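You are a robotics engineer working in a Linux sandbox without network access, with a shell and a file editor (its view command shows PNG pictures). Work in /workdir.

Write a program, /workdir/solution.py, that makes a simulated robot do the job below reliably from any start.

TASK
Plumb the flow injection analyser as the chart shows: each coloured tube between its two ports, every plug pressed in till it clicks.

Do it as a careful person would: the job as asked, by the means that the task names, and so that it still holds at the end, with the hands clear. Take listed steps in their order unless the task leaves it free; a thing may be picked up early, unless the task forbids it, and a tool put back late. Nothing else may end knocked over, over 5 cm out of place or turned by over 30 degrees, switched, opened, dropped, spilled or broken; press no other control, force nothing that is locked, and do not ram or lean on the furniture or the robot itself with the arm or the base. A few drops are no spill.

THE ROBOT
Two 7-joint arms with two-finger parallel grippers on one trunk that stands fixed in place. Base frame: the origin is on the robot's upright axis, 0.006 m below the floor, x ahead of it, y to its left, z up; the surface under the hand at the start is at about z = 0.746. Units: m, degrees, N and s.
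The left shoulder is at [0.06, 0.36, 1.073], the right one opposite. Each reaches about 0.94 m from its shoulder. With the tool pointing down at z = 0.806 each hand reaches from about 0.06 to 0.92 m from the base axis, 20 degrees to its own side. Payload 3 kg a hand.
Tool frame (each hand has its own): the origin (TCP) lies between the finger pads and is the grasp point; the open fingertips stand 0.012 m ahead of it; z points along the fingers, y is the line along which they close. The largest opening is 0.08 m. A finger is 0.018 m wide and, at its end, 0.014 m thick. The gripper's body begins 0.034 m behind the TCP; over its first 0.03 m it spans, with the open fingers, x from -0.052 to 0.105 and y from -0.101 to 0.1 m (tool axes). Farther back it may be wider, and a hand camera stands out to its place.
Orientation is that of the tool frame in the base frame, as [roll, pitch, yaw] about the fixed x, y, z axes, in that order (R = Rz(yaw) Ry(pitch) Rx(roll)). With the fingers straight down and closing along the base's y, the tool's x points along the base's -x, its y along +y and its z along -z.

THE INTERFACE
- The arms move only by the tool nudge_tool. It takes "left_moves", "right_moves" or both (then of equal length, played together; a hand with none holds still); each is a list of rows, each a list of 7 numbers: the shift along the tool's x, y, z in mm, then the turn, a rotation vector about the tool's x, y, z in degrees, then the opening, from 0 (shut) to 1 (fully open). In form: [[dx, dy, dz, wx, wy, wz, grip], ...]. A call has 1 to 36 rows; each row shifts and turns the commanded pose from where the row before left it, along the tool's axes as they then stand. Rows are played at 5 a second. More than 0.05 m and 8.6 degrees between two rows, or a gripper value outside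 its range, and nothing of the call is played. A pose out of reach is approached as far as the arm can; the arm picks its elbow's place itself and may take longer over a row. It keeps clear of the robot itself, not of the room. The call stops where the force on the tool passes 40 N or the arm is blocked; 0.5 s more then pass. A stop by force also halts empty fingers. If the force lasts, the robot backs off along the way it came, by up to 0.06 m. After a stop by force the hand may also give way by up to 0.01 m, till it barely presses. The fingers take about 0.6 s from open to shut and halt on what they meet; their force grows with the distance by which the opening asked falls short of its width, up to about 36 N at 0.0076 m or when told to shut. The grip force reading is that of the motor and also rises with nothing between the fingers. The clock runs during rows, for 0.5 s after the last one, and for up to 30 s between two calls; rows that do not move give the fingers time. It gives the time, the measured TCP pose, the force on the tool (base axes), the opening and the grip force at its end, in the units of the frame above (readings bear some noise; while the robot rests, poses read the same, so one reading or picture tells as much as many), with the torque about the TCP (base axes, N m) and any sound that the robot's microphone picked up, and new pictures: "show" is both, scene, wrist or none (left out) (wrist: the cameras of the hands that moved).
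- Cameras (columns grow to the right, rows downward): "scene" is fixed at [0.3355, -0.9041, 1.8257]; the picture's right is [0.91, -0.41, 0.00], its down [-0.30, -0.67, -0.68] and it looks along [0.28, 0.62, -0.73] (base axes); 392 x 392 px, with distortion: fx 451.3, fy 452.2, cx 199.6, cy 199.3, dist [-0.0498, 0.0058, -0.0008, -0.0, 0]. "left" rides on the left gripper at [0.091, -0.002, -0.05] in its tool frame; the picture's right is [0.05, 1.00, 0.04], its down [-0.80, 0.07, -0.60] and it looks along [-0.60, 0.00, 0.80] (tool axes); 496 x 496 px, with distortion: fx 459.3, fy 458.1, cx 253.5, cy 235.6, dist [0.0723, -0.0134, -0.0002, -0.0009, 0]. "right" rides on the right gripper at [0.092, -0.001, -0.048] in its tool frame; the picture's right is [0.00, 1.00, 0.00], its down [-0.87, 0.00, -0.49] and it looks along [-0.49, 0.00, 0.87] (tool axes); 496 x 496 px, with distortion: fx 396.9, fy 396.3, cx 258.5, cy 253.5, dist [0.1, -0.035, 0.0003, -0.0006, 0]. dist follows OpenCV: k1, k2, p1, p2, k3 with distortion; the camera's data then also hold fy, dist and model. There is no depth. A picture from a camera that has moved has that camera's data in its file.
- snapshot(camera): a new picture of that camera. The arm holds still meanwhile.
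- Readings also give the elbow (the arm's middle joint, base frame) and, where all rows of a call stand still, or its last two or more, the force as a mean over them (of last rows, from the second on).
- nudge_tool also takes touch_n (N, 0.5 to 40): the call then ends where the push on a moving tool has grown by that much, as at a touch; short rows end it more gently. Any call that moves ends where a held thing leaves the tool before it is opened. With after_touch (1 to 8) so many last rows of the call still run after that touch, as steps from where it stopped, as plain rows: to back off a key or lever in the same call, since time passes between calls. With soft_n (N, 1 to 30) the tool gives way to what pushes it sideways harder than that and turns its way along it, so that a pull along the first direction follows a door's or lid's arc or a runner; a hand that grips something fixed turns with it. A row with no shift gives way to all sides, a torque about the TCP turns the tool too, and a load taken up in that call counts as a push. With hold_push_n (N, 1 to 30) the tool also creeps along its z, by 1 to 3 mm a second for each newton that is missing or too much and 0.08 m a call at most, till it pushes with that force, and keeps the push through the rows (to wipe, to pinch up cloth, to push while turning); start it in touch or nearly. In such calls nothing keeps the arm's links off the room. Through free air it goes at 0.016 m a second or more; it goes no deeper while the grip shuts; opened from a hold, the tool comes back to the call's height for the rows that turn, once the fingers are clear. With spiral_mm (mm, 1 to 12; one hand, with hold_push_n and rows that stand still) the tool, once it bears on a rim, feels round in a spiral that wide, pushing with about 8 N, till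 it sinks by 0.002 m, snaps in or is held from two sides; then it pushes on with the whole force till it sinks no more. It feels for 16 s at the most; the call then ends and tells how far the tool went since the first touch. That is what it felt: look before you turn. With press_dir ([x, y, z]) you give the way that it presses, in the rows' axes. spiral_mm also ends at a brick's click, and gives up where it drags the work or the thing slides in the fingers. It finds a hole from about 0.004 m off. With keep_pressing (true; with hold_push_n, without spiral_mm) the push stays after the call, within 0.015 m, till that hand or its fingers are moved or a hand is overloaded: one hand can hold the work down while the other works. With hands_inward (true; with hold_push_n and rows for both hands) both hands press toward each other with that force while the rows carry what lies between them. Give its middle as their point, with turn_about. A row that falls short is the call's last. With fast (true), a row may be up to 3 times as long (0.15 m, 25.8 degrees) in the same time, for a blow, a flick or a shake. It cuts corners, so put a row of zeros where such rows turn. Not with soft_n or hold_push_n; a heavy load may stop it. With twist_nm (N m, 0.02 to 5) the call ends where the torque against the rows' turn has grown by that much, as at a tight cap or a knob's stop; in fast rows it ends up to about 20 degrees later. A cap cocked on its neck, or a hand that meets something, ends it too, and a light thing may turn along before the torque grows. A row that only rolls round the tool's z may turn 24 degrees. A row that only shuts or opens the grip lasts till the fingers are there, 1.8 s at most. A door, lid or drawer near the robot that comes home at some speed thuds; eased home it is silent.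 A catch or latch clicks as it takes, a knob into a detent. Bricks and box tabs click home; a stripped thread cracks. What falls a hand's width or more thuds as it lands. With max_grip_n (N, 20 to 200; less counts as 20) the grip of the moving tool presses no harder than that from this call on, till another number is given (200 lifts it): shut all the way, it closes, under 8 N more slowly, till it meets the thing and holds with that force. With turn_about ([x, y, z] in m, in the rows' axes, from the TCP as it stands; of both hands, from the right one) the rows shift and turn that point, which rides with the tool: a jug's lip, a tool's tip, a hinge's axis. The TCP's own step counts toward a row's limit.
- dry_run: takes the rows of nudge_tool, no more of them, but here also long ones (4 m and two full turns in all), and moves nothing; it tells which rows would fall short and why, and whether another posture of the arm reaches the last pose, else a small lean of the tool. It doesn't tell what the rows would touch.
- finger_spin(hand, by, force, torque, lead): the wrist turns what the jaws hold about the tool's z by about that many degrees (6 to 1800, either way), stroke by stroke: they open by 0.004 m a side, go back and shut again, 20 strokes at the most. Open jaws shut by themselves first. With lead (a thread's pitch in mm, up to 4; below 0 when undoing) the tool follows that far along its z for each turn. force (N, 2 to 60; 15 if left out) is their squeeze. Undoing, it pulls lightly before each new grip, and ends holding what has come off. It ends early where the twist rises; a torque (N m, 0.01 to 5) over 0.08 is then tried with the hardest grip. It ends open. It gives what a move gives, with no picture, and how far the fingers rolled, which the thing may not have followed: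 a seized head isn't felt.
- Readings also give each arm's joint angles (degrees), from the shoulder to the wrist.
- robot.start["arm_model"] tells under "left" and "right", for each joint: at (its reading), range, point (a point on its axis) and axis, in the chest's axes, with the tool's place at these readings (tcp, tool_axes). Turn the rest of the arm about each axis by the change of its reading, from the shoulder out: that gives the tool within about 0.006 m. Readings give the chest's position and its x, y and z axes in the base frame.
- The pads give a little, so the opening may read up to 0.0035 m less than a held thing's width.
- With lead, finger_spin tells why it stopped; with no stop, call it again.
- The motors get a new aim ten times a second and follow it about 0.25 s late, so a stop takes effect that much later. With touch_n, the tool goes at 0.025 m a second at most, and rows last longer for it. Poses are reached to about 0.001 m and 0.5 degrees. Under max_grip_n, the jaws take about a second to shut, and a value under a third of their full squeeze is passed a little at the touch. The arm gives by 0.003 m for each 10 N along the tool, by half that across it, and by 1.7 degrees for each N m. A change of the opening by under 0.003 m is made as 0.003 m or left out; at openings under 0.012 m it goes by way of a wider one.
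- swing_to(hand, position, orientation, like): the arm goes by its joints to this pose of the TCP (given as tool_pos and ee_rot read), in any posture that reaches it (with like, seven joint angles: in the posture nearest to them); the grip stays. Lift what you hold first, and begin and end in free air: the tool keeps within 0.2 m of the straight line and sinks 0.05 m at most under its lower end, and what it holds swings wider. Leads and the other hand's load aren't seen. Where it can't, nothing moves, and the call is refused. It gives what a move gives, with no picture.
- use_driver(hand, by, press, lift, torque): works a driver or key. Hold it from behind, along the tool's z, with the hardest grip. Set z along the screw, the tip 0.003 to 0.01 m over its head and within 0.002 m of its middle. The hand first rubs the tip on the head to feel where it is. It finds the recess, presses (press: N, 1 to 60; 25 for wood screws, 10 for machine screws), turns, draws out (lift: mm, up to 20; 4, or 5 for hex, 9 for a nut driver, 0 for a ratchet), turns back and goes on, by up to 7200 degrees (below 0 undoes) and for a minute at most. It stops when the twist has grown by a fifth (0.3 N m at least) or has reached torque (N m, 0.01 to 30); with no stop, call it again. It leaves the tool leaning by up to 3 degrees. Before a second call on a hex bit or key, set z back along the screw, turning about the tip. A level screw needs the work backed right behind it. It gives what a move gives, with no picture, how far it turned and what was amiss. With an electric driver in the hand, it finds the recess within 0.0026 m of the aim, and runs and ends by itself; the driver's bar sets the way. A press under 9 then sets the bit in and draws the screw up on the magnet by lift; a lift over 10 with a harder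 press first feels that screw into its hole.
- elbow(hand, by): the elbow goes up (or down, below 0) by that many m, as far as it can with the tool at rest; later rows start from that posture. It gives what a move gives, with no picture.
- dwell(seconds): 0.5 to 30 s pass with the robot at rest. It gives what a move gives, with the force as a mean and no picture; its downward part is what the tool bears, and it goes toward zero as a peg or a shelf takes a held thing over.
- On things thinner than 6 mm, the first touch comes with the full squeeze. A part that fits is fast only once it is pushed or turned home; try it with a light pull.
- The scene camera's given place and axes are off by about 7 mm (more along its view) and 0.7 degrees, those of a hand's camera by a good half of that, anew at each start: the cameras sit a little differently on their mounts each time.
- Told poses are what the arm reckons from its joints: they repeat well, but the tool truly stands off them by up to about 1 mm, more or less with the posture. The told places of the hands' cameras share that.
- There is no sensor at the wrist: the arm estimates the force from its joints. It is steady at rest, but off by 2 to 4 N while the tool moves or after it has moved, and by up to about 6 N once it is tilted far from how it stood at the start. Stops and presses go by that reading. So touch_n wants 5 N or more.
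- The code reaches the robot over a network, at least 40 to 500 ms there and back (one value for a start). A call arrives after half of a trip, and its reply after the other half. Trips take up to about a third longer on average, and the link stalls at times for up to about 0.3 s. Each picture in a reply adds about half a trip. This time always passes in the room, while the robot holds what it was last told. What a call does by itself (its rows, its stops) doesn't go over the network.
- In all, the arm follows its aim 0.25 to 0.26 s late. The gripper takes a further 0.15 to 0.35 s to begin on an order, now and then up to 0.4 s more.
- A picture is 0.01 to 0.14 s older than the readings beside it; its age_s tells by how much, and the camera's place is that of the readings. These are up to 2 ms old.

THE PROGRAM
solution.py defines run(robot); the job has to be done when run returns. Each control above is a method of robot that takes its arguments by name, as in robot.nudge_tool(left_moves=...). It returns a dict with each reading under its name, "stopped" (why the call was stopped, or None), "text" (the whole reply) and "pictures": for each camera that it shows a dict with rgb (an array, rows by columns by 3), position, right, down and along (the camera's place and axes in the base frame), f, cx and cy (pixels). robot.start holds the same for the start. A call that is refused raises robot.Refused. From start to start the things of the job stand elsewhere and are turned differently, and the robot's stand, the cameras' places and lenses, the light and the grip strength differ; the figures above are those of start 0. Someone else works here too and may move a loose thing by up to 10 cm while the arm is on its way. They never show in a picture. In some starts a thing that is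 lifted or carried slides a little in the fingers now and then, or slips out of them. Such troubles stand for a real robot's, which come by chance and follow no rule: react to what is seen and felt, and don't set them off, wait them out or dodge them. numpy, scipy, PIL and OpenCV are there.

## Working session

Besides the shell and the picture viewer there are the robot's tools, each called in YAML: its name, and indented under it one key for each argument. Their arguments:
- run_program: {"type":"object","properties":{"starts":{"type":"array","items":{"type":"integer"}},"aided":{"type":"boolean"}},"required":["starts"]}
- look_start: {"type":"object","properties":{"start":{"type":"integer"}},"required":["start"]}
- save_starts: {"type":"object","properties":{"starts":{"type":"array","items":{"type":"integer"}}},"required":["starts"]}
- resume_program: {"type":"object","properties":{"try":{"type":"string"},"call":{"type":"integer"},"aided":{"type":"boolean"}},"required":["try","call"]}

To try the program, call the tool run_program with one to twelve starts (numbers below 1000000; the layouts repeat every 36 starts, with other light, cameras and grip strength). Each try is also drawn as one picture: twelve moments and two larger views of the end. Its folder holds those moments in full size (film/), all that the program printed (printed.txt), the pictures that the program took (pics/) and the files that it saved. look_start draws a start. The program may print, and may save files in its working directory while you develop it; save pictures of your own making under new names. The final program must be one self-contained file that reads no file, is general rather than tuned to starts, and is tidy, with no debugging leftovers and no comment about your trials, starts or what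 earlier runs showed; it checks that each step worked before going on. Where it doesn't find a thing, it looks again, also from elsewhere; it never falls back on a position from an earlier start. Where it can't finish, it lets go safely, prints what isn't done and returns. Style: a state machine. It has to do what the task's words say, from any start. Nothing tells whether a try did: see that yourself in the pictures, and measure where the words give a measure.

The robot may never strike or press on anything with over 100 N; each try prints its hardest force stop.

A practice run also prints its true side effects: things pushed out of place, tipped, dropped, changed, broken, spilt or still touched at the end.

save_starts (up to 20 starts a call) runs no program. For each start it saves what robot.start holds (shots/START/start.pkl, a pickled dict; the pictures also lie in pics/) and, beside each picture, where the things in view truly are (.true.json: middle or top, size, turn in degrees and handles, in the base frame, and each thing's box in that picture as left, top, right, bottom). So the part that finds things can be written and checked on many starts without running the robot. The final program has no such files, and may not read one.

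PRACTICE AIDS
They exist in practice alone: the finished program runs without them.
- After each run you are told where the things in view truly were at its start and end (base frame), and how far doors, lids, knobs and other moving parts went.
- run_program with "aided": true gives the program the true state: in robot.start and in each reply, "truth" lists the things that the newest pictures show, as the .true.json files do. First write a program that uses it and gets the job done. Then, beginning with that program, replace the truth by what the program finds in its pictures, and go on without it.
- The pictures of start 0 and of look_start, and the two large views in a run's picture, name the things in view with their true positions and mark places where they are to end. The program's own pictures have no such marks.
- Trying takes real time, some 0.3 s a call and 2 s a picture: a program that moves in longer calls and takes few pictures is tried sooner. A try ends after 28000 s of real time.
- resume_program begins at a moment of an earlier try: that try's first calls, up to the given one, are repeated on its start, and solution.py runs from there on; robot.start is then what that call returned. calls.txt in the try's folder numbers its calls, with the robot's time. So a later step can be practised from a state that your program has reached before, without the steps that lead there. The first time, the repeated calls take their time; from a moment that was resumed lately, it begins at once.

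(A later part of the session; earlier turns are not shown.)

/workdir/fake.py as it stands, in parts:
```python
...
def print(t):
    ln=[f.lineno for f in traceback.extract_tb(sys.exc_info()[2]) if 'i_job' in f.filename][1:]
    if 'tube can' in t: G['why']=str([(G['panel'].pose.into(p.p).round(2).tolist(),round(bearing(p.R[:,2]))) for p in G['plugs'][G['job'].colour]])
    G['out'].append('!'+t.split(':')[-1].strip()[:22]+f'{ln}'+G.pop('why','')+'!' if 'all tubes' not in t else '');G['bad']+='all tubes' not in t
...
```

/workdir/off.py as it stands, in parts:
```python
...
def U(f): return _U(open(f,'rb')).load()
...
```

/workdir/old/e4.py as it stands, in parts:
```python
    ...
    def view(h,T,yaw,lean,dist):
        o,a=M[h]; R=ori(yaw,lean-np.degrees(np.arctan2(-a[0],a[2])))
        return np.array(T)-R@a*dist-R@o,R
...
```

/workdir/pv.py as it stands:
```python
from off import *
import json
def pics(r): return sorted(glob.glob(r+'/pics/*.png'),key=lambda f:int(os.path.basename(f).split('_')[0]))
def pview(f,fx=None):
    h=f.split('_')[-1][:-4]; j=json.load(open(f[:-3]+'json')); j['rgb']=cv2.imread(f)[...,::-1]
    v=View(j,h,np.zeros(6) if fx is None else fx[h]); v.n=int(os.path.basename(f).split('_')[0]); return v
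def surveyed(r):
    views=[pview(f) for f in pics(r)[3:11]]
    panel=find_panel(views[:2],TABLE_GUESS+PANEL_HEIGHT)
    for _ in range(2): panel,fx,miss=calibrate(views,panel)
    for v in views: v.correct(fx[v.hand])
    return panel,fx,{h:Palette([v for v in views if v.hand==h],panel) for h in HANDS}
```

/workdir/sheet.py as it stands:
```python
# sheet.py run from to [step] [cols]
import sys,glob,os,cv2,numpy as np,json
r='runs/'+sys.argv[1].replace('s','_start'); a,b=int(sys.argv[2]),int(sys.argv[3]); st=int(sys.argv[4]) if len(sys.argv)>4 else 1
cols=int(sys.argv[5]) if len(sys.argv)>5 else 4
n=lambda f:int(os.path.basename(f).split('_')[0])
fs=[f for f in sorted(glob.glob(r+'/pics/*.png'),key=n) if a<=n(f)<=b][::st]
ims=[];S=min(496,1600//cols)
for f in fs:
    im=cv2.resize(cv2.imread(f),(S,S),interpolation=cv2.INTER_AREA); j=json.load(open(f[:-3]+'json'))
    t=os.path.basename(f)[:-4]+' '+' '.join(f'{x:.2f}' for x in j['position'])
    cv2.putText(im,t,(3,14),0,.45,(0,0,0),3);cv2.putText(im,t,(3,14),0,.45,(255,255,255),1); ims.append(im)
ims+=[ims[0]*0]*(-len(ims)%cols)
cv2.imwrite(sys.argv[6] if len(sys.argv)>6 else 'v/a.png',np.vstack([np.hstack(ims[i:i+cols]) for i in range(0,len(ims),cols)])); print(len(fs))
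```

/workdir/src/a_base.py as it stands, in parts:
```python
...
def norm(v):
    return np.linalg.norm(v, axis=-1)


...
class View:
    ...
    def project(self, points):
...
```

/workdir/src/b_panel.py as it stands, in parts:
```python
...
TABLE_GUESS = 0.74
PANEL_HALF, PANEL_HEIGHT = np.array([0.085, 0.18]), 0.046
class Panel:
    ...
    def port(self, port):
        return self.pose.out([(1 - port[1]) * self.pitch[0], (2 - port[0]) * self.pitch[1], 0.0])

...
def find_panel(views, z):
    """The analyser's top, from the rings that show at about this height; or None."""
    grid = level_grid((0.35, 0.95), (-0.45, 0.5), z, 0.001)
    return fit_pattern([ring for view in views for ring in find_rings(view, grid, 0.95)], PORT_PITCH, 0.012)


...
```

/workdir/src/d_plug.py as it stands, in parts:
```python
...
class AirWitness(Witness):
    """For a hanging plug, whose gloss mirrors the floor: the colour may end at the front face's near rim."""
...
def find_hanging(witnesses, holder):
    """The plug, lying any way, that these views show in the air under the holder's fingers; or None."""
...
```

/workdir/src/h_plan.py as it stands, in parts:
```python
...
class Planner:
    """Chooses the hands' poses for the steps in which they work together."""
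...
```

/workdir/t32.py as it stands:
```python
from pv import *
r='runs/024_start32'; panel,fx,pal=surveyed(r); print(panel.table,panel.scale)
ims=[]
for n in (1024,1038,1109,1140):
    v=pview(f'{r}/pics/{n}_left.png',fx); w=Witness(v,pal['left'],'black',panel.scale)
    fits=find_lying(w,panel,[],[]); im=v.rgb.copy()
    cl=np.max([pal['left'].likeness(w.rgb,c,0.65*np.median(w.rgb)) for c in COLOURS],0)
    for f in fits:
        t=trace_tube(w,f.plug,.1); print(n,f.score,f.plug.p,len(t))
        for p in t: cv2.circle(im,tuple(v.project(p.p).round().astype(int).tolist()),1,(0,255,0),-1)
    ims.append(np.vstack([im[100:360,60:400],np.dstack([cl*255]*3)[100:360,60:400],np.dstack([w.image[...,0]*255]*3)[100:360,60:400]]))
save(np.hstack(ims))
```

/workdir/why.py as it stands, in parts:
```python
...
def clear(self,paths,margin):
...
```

View /workdir/v/a.png

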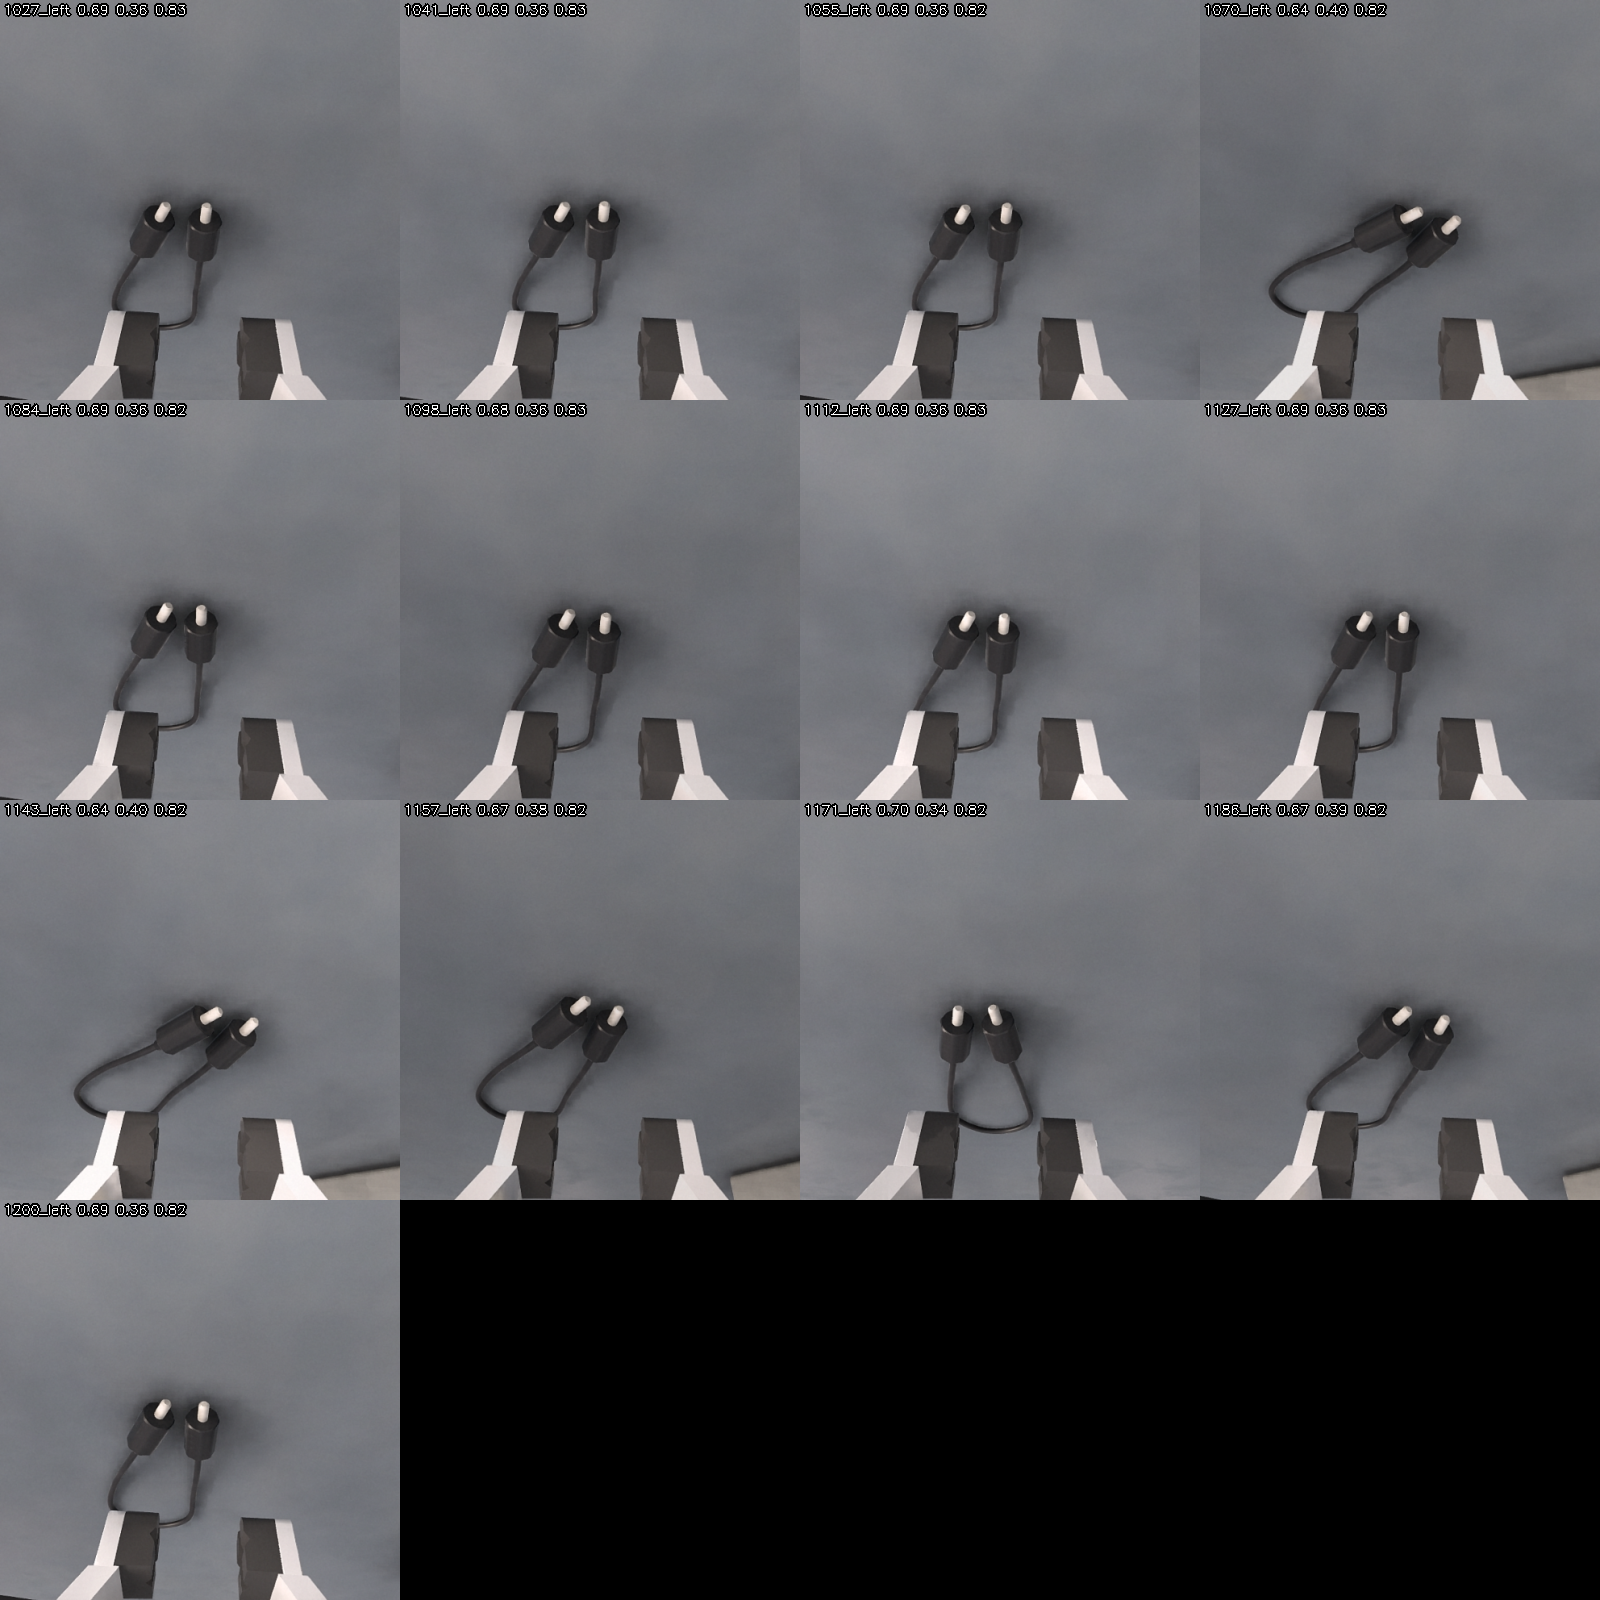

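```bash
cd /workdir && python - <<'E'
s=open('pv.py').read()
s=s.replace("panel=find_panel(views[:2],TABLE_GUESS+PANEL_HEIGHT)","panel=find_panel(views[:2],TABLE_GUESS+PANEL_HEIGHT)\n    if panel is None: views.append(pview(pics(r)[11])); panel=find_panel(views[2:3],TABLE_GUESS+PANEL_HEIGHT)")
open('pv.py','w').write(s)
E
python t32.py && cp v/a.png v/b.png
```

```text
0.7357008790129527 0.9561215438436562
1024 1.0937729431568028 [0.5867 0.312  0.7422] 20
1024 1.0360338878698518 [0.5992 0.2945 0.7422] 20
1038 1.083338092662243 [0.5989 0.2945 0.7422] 20
1109 1.0803919031493765 [0.5984 0.2951 0.7422] 20
1140 1.0388903046828077 [0.5979 0.2944 0.7421] 20
1140 0.8482922029564084 [0.5894 0.3043 0.7421] 20
```

View /workdir/v/b.png

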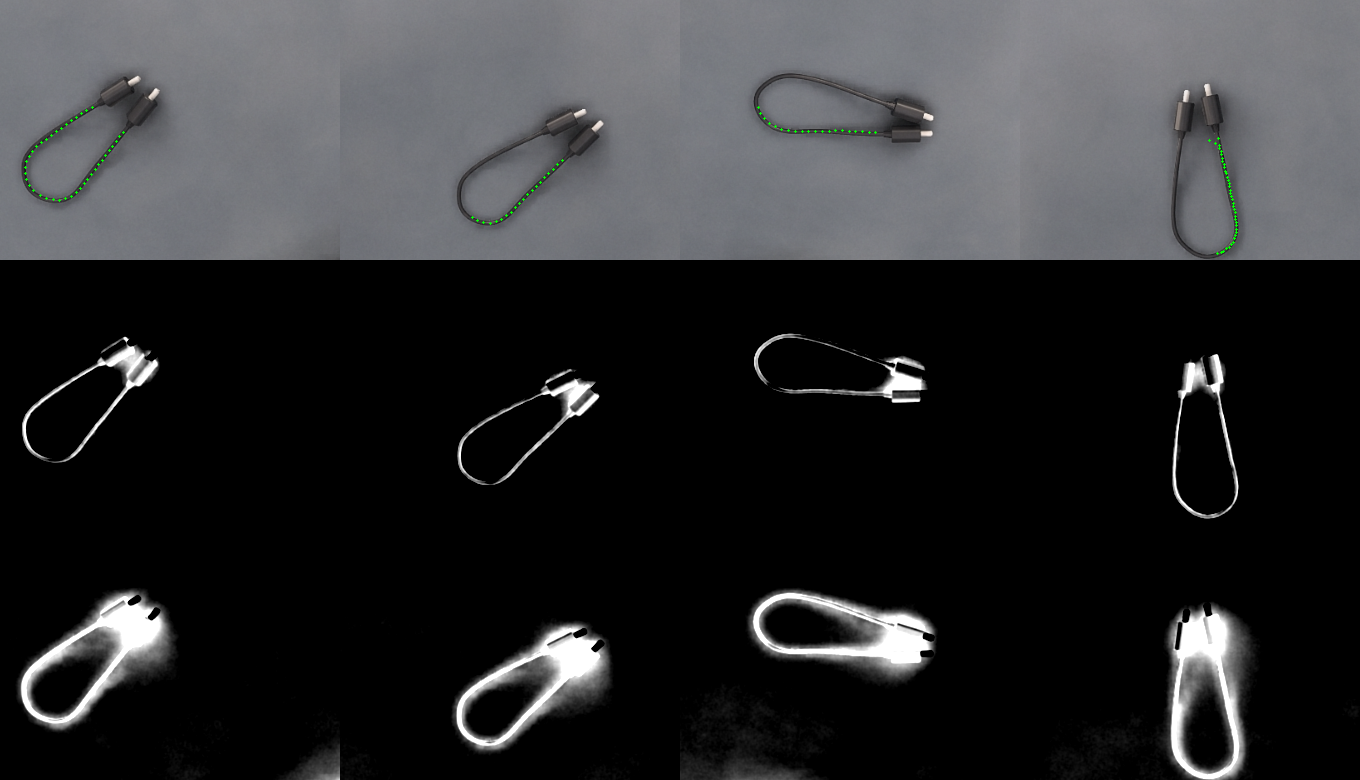

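```bash
cd /workdir && python sheet.py 024s27 408 460 1 6 v/a.png; python sheet.py 024s30 540 590 1 4 v/b.png
```

```text
13
7
```

View /workdir/v/a.png

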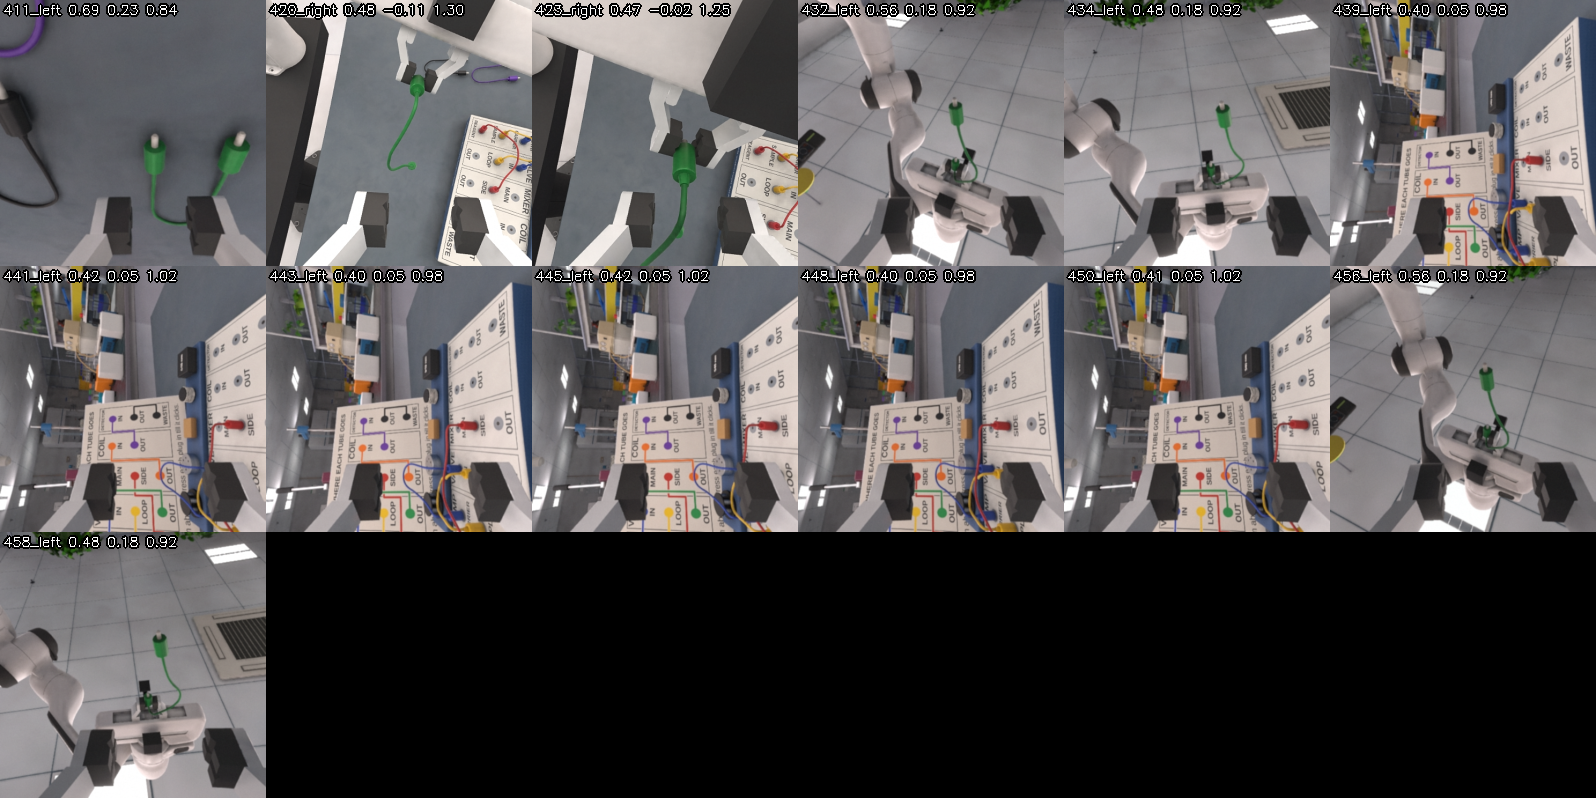

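View /workdir/v/b.png

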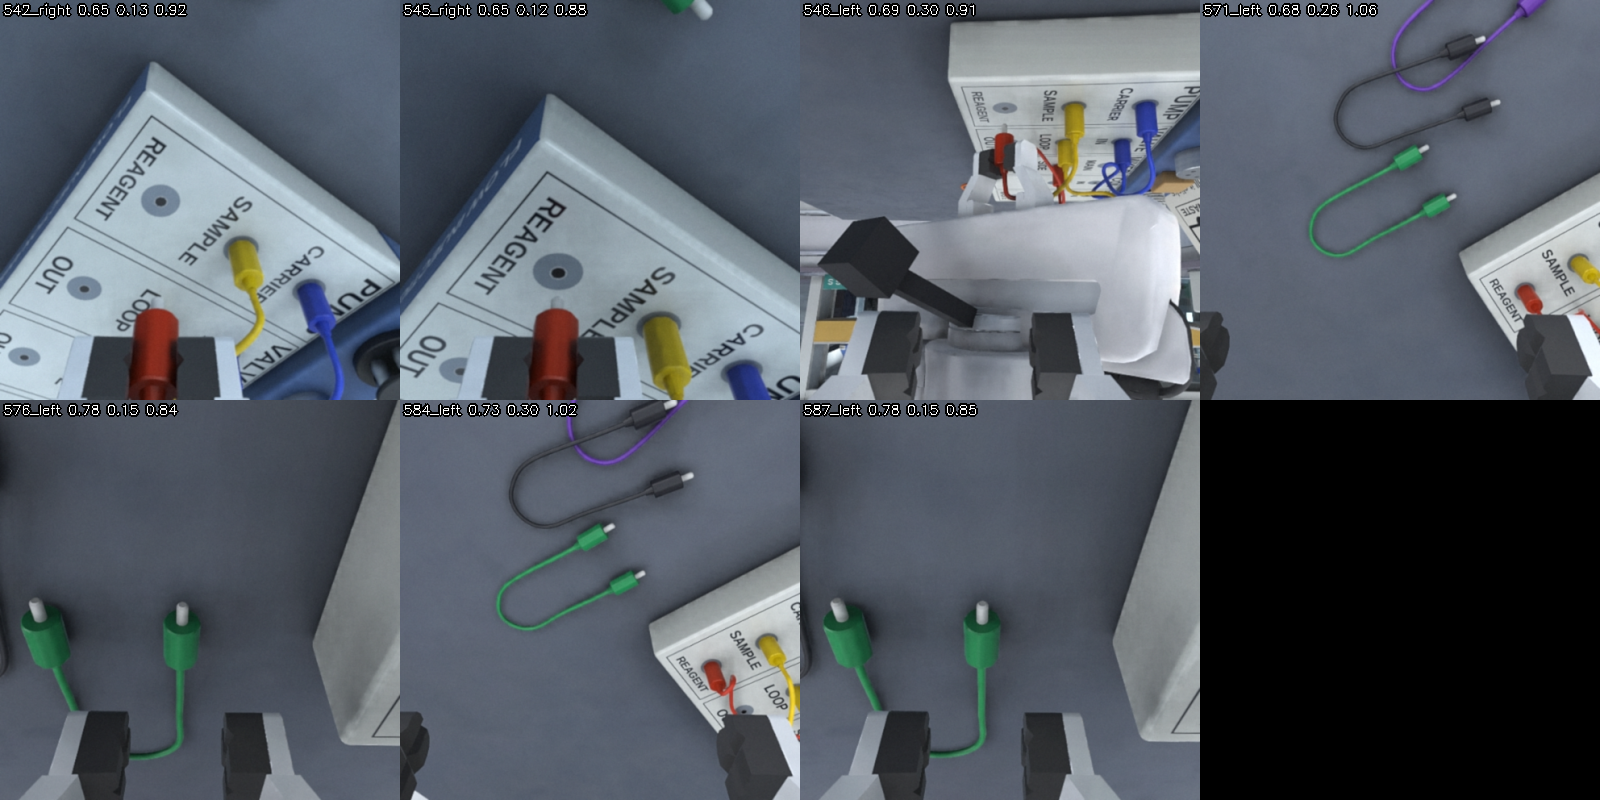

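```bash
cd /workdir && cat src/f_body.py; sed -n '/^class AirWitness/,/^def /p' src/d_plug.py; sed -n '/    def seat(/,/    def meeting/p' src/h_plan.py; grep -n "^SURE\|^NEARBY\|^SWUNG" src/*.py
cat > t27.py <<'E'
from pv import *
_f=fit_plug; allf=[]
def fit_plug(*a):
    r=_f(*a); allf.append(r); return r
find_hanging.__globals__['fit_plug']=fit_plug
r='runs/024_start27'; panel,fx,pal=surveyed(r)
class R: pass
top=Planner(R(),panel).clearing+[.02,0,.11]; print(top)
for a,b in ((434,432),(458,456)):
    ws=[AirWitness(pview(f'{r}/pics/{n}_left.png',fx),pal['left'],'green',panel.scale) for n in (a,b)]
    allf.clear(); f=find_hanging(ws,top)
    for x in allf: print('*' if x is f else ' ',round(x.score,2),x.scores.round(2),(x.plug.p-top).round(3),x.plug.R[:,2].round(2),[w.view.project(x.plug.p).round() for w in ws])
E
python t27.py
```

```text
# ---------------------------------------------------------------- solids

FAR_APART = 0.03


def box_edges(low, high, step=0.009):
    """Points along the twelve edges of a box."""
    points = []
    for axis in range(3):
        count = int((high[axis] - low[axis]) / step) + 2
        lines = [np.linspace(low[i], high[i], count if i == axis else 2) for i in range(3)]
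        points += itertools.product(*lines)
    return np.array(points)


class Body:
    """A solid made of boxes (low and high corners in its own frame) and of balls (place, radius)."""

    def __init__(self, pose, boxes=(), balls=(), edges=()):
        self.pose = pose
        self.boxes = np.array(boxes, float).reshape(-1, 2, 3)
        self.balls = np.array(balls, float).reshape(-1, 4)
        edges = pose.out(np.reshape(edges, (-1, 3)))
        self.hull = np.vstack([np.column_stack([edges, np.zeros(len(edges))]), self.balls])
        places, radii = self.hull[:, :3], self.hull[:, 3:]
        self.low, self.high = (places - radii).min(0, initial=9.0), (places + radii).max(0, initial=-9.0)

    @classmethod
    def block(cls, pose, low, high):
        return cls(pose, [(low, high)], edges=box_edges(low, high, 0.015))

    def clearance(self, balls):
        """How far the nearest of these balls stays from this body, up to FAR_APART."""
        reach = balls[:, 3:] + FAR_APART
        balls = balls[np.all((balls[:, :3] + reach > self.low) & (balls[:, :3] - reach < self.high), axis=1)]
        gaps = cdist(balls[:, :3], self.balls[:, :3]) - self.balls[:, 3]
        local = self.pose.into(balls[:, :3])[:, None]
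        beyond = np.maximum(self.boxes[:, 0] - local, local - self.boxes[:, 1])
        gaps = np.hstack([gaps, norm(np.maximum(beyond, 0)) + np.minimum(beyond.max(-1), 0)])
        return float((gaps - balls[:, 3:]).min(initial=FAR_APART))

    def gap(self, other):
        if max(*(self.low - other.high), *(other.low - self.high)) > FAR_APART:
            return FAR_APART
        return min(self.clearance(other.hull), other.clearance(self.hull))

    def hides(self, eye, points, which=slice(None)):
        """Whether one of the boxes lies between the eye and each point."""
        eye = self.pose.into(eye)
        rays = (self.pose.into(points) - eye)[:, None, None]
        hits = (self.boxes[which] - eye) / np.where(np.abs(rays) < 1e-9, 1e-9, rays)
        enters, leaves = hits.min(2).max(-1), hits.max(2).min(-1)
        return np.any((enters < leaves) & (enters > 0.1) & (enters < 1.0), axis=1)


PADS = slice(0, 2)
FULL_OPENING, FINGERTIP = 0.08, 0.012


@functools.lru_cache(None)
def hand_shape(opening_mm, camera_mm, fingers):
    """The hand's boxes in the tool frame, and points along their edges."""
    pad = opening_mm / 2 + 0.6
    boxes = np.array([
        [(-9, pad, -9), (9, pad + 14, 12)], [(-9, -pad - 14, -9), (9, -pad, 12)],
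        [(-10, pad + 4, -19), (10, pad + 21, -9)], [(-10, -pad - 21, -19), (10, -pad - 4, -9)],
        [(-10, pad + 4, -34), (10, pad + 26, -19)], [(-10, -pad - 26, -34), (10, -pad - 4, -19)],
        [(-24, -105, -100), (24, 105, -34)],  # palm
        [(-55, -19, -90), (-24, 19, -47)],  # cable box
        np.add(camera_mm, [(-21, -21, -44), (22, 21, 3)]),  # camera
        [(20, -9, -103), (80, 9, -64)],  # its bracket
        [(-32, -100, -162), (32, 100, -113)],  # grip on the wrist
    ])[0 if fingers else 6:] / 1000
    return boxes, np.vstack([box_edges(*box) for box in boxes])


def arm_body(chain, joints, tool, opening, fingers=True):
    """The hand at this pose, with its wrist and arm as strings of balls."""
    _, at, axes = chain.forward(joints)
    aside = -axes[5]
    strings = [
        (tool.backed(0.125).p, tool.backed(0.24).p, 0.05, 5),
        (at[6], at[5], 0.064, 3),
        (at[5], at[5] + 0.075 * aside, 0.064, 3),
        (at[5] + 0.085 * aside, at[5] + 0.5 * (at[3] - at[5]) + 0.03 * aside, 0.055, 5),
        (at[5] + 0.5 * (at[3] - at[5]), at[3], 0.085, 4),
        (at[3], at[0], 0.12, 4),
    ]
    balls = [(*place, radius) for a, b, radius, count in strings for place in np.linspace(a, b, count)]
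    boxes, edges = hand_shape(round(1000 * opening), tuple(1000 * chain.camera.p), fingers)
    return Body(tool, boxes, balls, edges)


class AirWitness(Witness):
    """For a hanging plug, whose gloss mirrors the floor: the colour may end at the front face's near rim."""

    def judge(self, middles, axes, blur):
        if self.black:
            return super().judge(middles, axes, blur)

        def body(inner, outer, contrast, tint):
            edge = np.tanh((np.maximum(contrast, -0.5 * contrast) + tint) / 0.35)
            return 0.7 * inner[..., 0] + 0.3 * edge * np.tanh(4 * inner[..., 0]) - 1.1 * outer[..., 0]

        inner, outer, contrast, tint = self.across(*self.outline(middles, axes), blur, 0.0005)
        tip = (1 - inner[..., 0]) * np.maximum(np.tanh((np.abs(contrast) + tint) / 0.25), 0.8 * outer[..., 0])
        scores = np.where(ON_TIP, tip, body(inner, outer, contrast, tint))
        near_rim, inward = self.outline(middles, axes, MARKS[:, FRONT_RIM] * np.c_[[1, 1, -1, 1]])
        mirrored = body(*self.across(near_rim, -inward, blur, 0.0005, ON_TIP[FRONT_RIM]))
        scores[:, FRONT_RIM] = np.maximum(scores[:, FRONT_RIM], 0.9 * mirrored)
        return scores


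def fit_plug(witnesses, guess, spread, seeds=1):
    def seat(self, fitter, port, facing, coming=None):
        """The best way to stand over a port, with the tube leaving the hand toward `facing`.

        A turn from the yaw `coming` twists the tube, so it costs too.
        """
        options = []
        for off in range(-90, 91, 15):
            yaw = self.rig.chains[fitter].yaw(self.seated(port, facing + off))
            cost = (off / 45) ** 2 + (0.0 if coming is None else abs(yaw - coming) / 150)
            options += [(cost + abs(slant) / 6, Seat(port, yaw, slant)) for slant in (0, 8, -8, 14, -14, 20, -20)]
        return self.rig.cheapest(options, lambda seat: self.rig.strain(
            {fitter: self.seated(port, seat.yaw).then(rear_grip(seat.slant))}))

    def blindness(self, fitter, pressing, watching):
        """The cost of a helper's camera that misses the port, or looks along the same line as the fitter's."""
        chains = self.rig.chains
        own, other = pressing.then(chains[fitter].camera), watching.then(chains[OTHER[fitter]].camera)
        port = pressing.p - 0.02 * UP
        in_line = np.cos(np.radians(bearing(own.p - port) - bearing(other.p - port))) ** 6
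        seen = other.into([port, port + 0.04 * UP])
        return 1.5 * in_line + 10 * max(0.0, np.abs(seen[:, :2] / seen[:, 2:]).max() - 0.42)

    def meeting(self, fitter, helper_grip, slant, port=None, pressing=None):
src/d_plug.py:8:SURE = 0.42  # the score from which a fit is believed
[0.5003 0.     1.235 ]
  0.83 [0.83 0.87] [ 0.01   0.032 -0.166] [-0.12  0.06 -0.99] [array([297., 218.]), array([295., 213.])]
  0.76 [0.78 0.77] [ 0.01   0.032 -0.167] [0.11 0.05 0.99] [array([297., 218.]), array([295., 213.])]
  0.4 [0.79 0.01] [-0.004  0.026 -0.059] [ 0.08 -0.75  0.66] [array([273., 315.]), array([278., 301.])]
  0.39 [0.65 0.23] [-0.003  0.023 -0.052] [ 0.07  0.86 -0.51] [array([274., 317.]), array([280., 304.])]
  0.58 [0.57 0.65] [ 0.028  0.024 -0.264] [ 0.71  0.65 -0.28] [array([356., -10.]), array([362.,   1.])]
* 0.63 [0.6  0.69] [ 0.028  0.023 -0.263] [-0.68 -0.67  0.3 ] [array([356.,  -9.]), array([363.,   1.])]
  0.38 [0.33 0.3 ] [ 0.028 -0.039 -0.251] [-0.37 -0.26 -0.89] [array([318., -26.]), array([399., -23.])]
  0.48 [0.71 0.56] [ 0.026 -0.037 -0.25 ] [0.37 0.85 0.36] [array([316., -22.]), array([395., -20.])]
  0.85 [0.84 0.87] [ 0.01   0.032 -0.168] [-0.12  0.08 -0.99] [array([299., 213.]), array([292., 212.])]
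  0.78 [0.79 0.77] [ 0.01   0.032 -0.168] [0.11 0.03 0.99] [array([299., 213.]), array([292., 212.])]
  0.39 [0.23 0.56] [ 0.007  0.027 -0.058] [-0.19  0.43 -0.88] [array([289., 311.]), array([289., 308.])]
  0.38 [-0.   0.8] [ 0.009  0.025 -0.057] [-0.21 -0.64  0.74] [array([292., 309.]), array([292., 308.])]
  0.67 [0.78 0.62] [ 0.027  0.013 -0.259] [ 0.33 -0.88  0.33] [array([347.,  -9.]), array([362.,   5.])]
  0.55 [0.75 0.56] [ 0.026  0.012 -0.258] [-0.36  0.88 -0.31] [array([344.,  -9.]), array([362.,   4.])]
* 0.66 [0.69 0.75] [ 0.029  0.038 -0.268] [ 0.99  0.06 -0.08] [array([375., -17.]), array([349.,   2.])]
  0.68 [0.68 0.78] [ 0.029  0.038 -0.268] [-0.91 -0.37  0.17] [array([375., -18.]), array([350.,   1.])]
```

```bash
cd /workdir && cat > th.py <<'E'
from pv import *
rows=[]
for r in sorted(glob.glob('runs/02[03]_start*')+glob.glob('runs/01[45]_start*')):
    try: fs=U(r+'/fits.pkl')
    except Exception as e: print(r,e); continue
    for i,rec in enumerate(fs):
        if rec['kind']!='hang': continue
        p=rec['fit'].plug.p; m=[]
        for n,eye in rec['views']:
            v=U(f'{r}/v{n:04d}.pkl'); uv=v.project(p); m.append(min(*uv,*(495-uv)))
        ok=i+1<len(fs) and fs[i+1]['kind']=='swung' and fs[i+1]['fit'].score>.5
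        rows.append((norm(p-rec['top']),min(m),rec['fit'].score,ok,r[5:],rec['colour']))
print(len(rows))
for k,rev in ((0,True),(1,False),(2,False)):
    for x in sorted(rows,key=lambda x:x[k],reverse=rev)[:7]: print('%.3f %.0f %.2f'%x[:3],*x[3:])
    print()
# start 30
r='runs/024_start30'; panel,fx,pal=surveyed(r)
import pickle
v=pview(r+'/pics/576_left.png'); v0=pview(r+'/pics/000_left.png'); print(v.eye.p,v.eye.R[:,2],v.eye.R[:,0],panel.table,panel.z,[panel.port(p).round(3) for p in ((0,2),(0,1),(0,0))])
E
python th.py; sed -n 518,541p runs/024_start30/calls.txt | tr '\n' ';'; sed -n 1,16p src/d_plug.py; sed -n '/^class Planner/,/    def seat(/p' src/h_plan.py
```

```text
483
0.253 86 0.76 True 014_start16 red
0.245 79 0.86 True 014_start22 purple
0.242 116 0.70 True 014_start1 blue
0.241 94 0.85 False 014_start22 blue
0.239 98 0.83 False 014_start22 blue
0.236 165 0.86 True 014_start22 blue
0.233 222 0.94 True 023_start49 red

0.245 79 0.86 True 014_start22 purple
0.253 86 0.76 True 014_start16 red
0.241 94 0.85 False 014_start22 blue
0.148 97 0.91 True 020_start19 red
0.239 98 0.83 False 014_start22 blue
0.040 101 0.51 False 014_start2 orange
0.027 101 0.47 False 014_start2 purple

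0.032 102 0.42 False 014_start7 blue
0.036 104 0.42 False 014_start7 blue
0.155 219 0.44 True 014_start7 blue
0.025 130 0.44 False 014_start2 purple
0.152 221 0.45 True 014_start7 purple
0.218 197 0.46 True 014_start16 blue
0.166 235 0.47 False 014_start2 purple

[0.7797 0.1505 0.8449] [-0.679  -0.1001 -0.7273] [ 0.1363 -0.9906  0.0091] 0.7448915890765713 0.7879396034675059 [array([0.704, 0.059, 0.788]), array([0.75 , 0.064, 0.788]), array([0.797, 0.069, 0.788])]
518 927.0 s swing_to;519 927.2 s snapshot;520 931.4 s nudge_tool;521 932.6 s swing_to;522 934.8 s nudge_tool;523 935.0 s snapshot;524 937.3 s nudge_tool;525 939.0 s dwell;526 940.3 s nudge_tool;527 942.6 s nudge_tool;528 943.6 s nudge_tool;529 945.6 s nudge_tool;530 948.5 s nudge_tool;531 948.7 s snapshot;532 952.8 s nudge_tool;533 954.9 s nudge_tool;534 955.2 s snapshot;535 957.4 s nudge_tool;536 959.1 s nudge_tool;537 960.0 s nudge_tool;538 961.4 s nudge_tool;539 963.1 s dwell;540 965.3 s nudge_tool;541 967.6 s nudge_tool;# ---------------------------------------------------------------- plugs

# A plug's frame sits in the middle of its body, with z toward the tip.
BODY_RADIUS, BODY_HALF = 0.00675, 0.011
TIP_RADIUS, TIP_LENGTH = 0.0021, 0.009

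Fit = namedtuple("Fit", "plug score scores")
SURE = 0.42  # the score from which a fit is believed
UNSEEN = 0.25  # the score of a mark that a fit has moved out of sight
LYING, NEARBY, SWUNG = (0.0005, 0.0015, 0.0015, 3, 8), (0.003, 0.003, 0.003, 15, 15), (0.005, 0.005, 0.004, 8, 8)
WORK_AREA = np.array([(0.2, -0.75), (0.97, 0.75)])


def outline_marks():
    """Marks on a plug's outline: place along it, radius, angle round it, and which end (0: a side)."""
    tip = BODY_HALF + TIP_LENGTH
class Planner:
    """Chooses the hands' poses for the steps in which they work together."""

    def __init__(self, rig, panel):
        self.rig, self.panel = rig, panel
        ahead = np.clip(panel.pose.p[0] - 0.18, 0.45, 0.53)
        self.clearing = np.array([ahead, 0.0, panel.table + 0.38])  # free air in front of the analyser

    def seated(self, port, yaw):
        """The pose of a plug that is home in this port."""
        return Pose(self.panel.port(port) + UP * BODY_HALF * self.panel.scale, fingers_down(yaw))

    def seat(self, fitter, port, facing, coming=None):
```

```bash
cd /workdir && python sheet.py 024s32 336 456 1 8 v/a.png
```

```text
34
```

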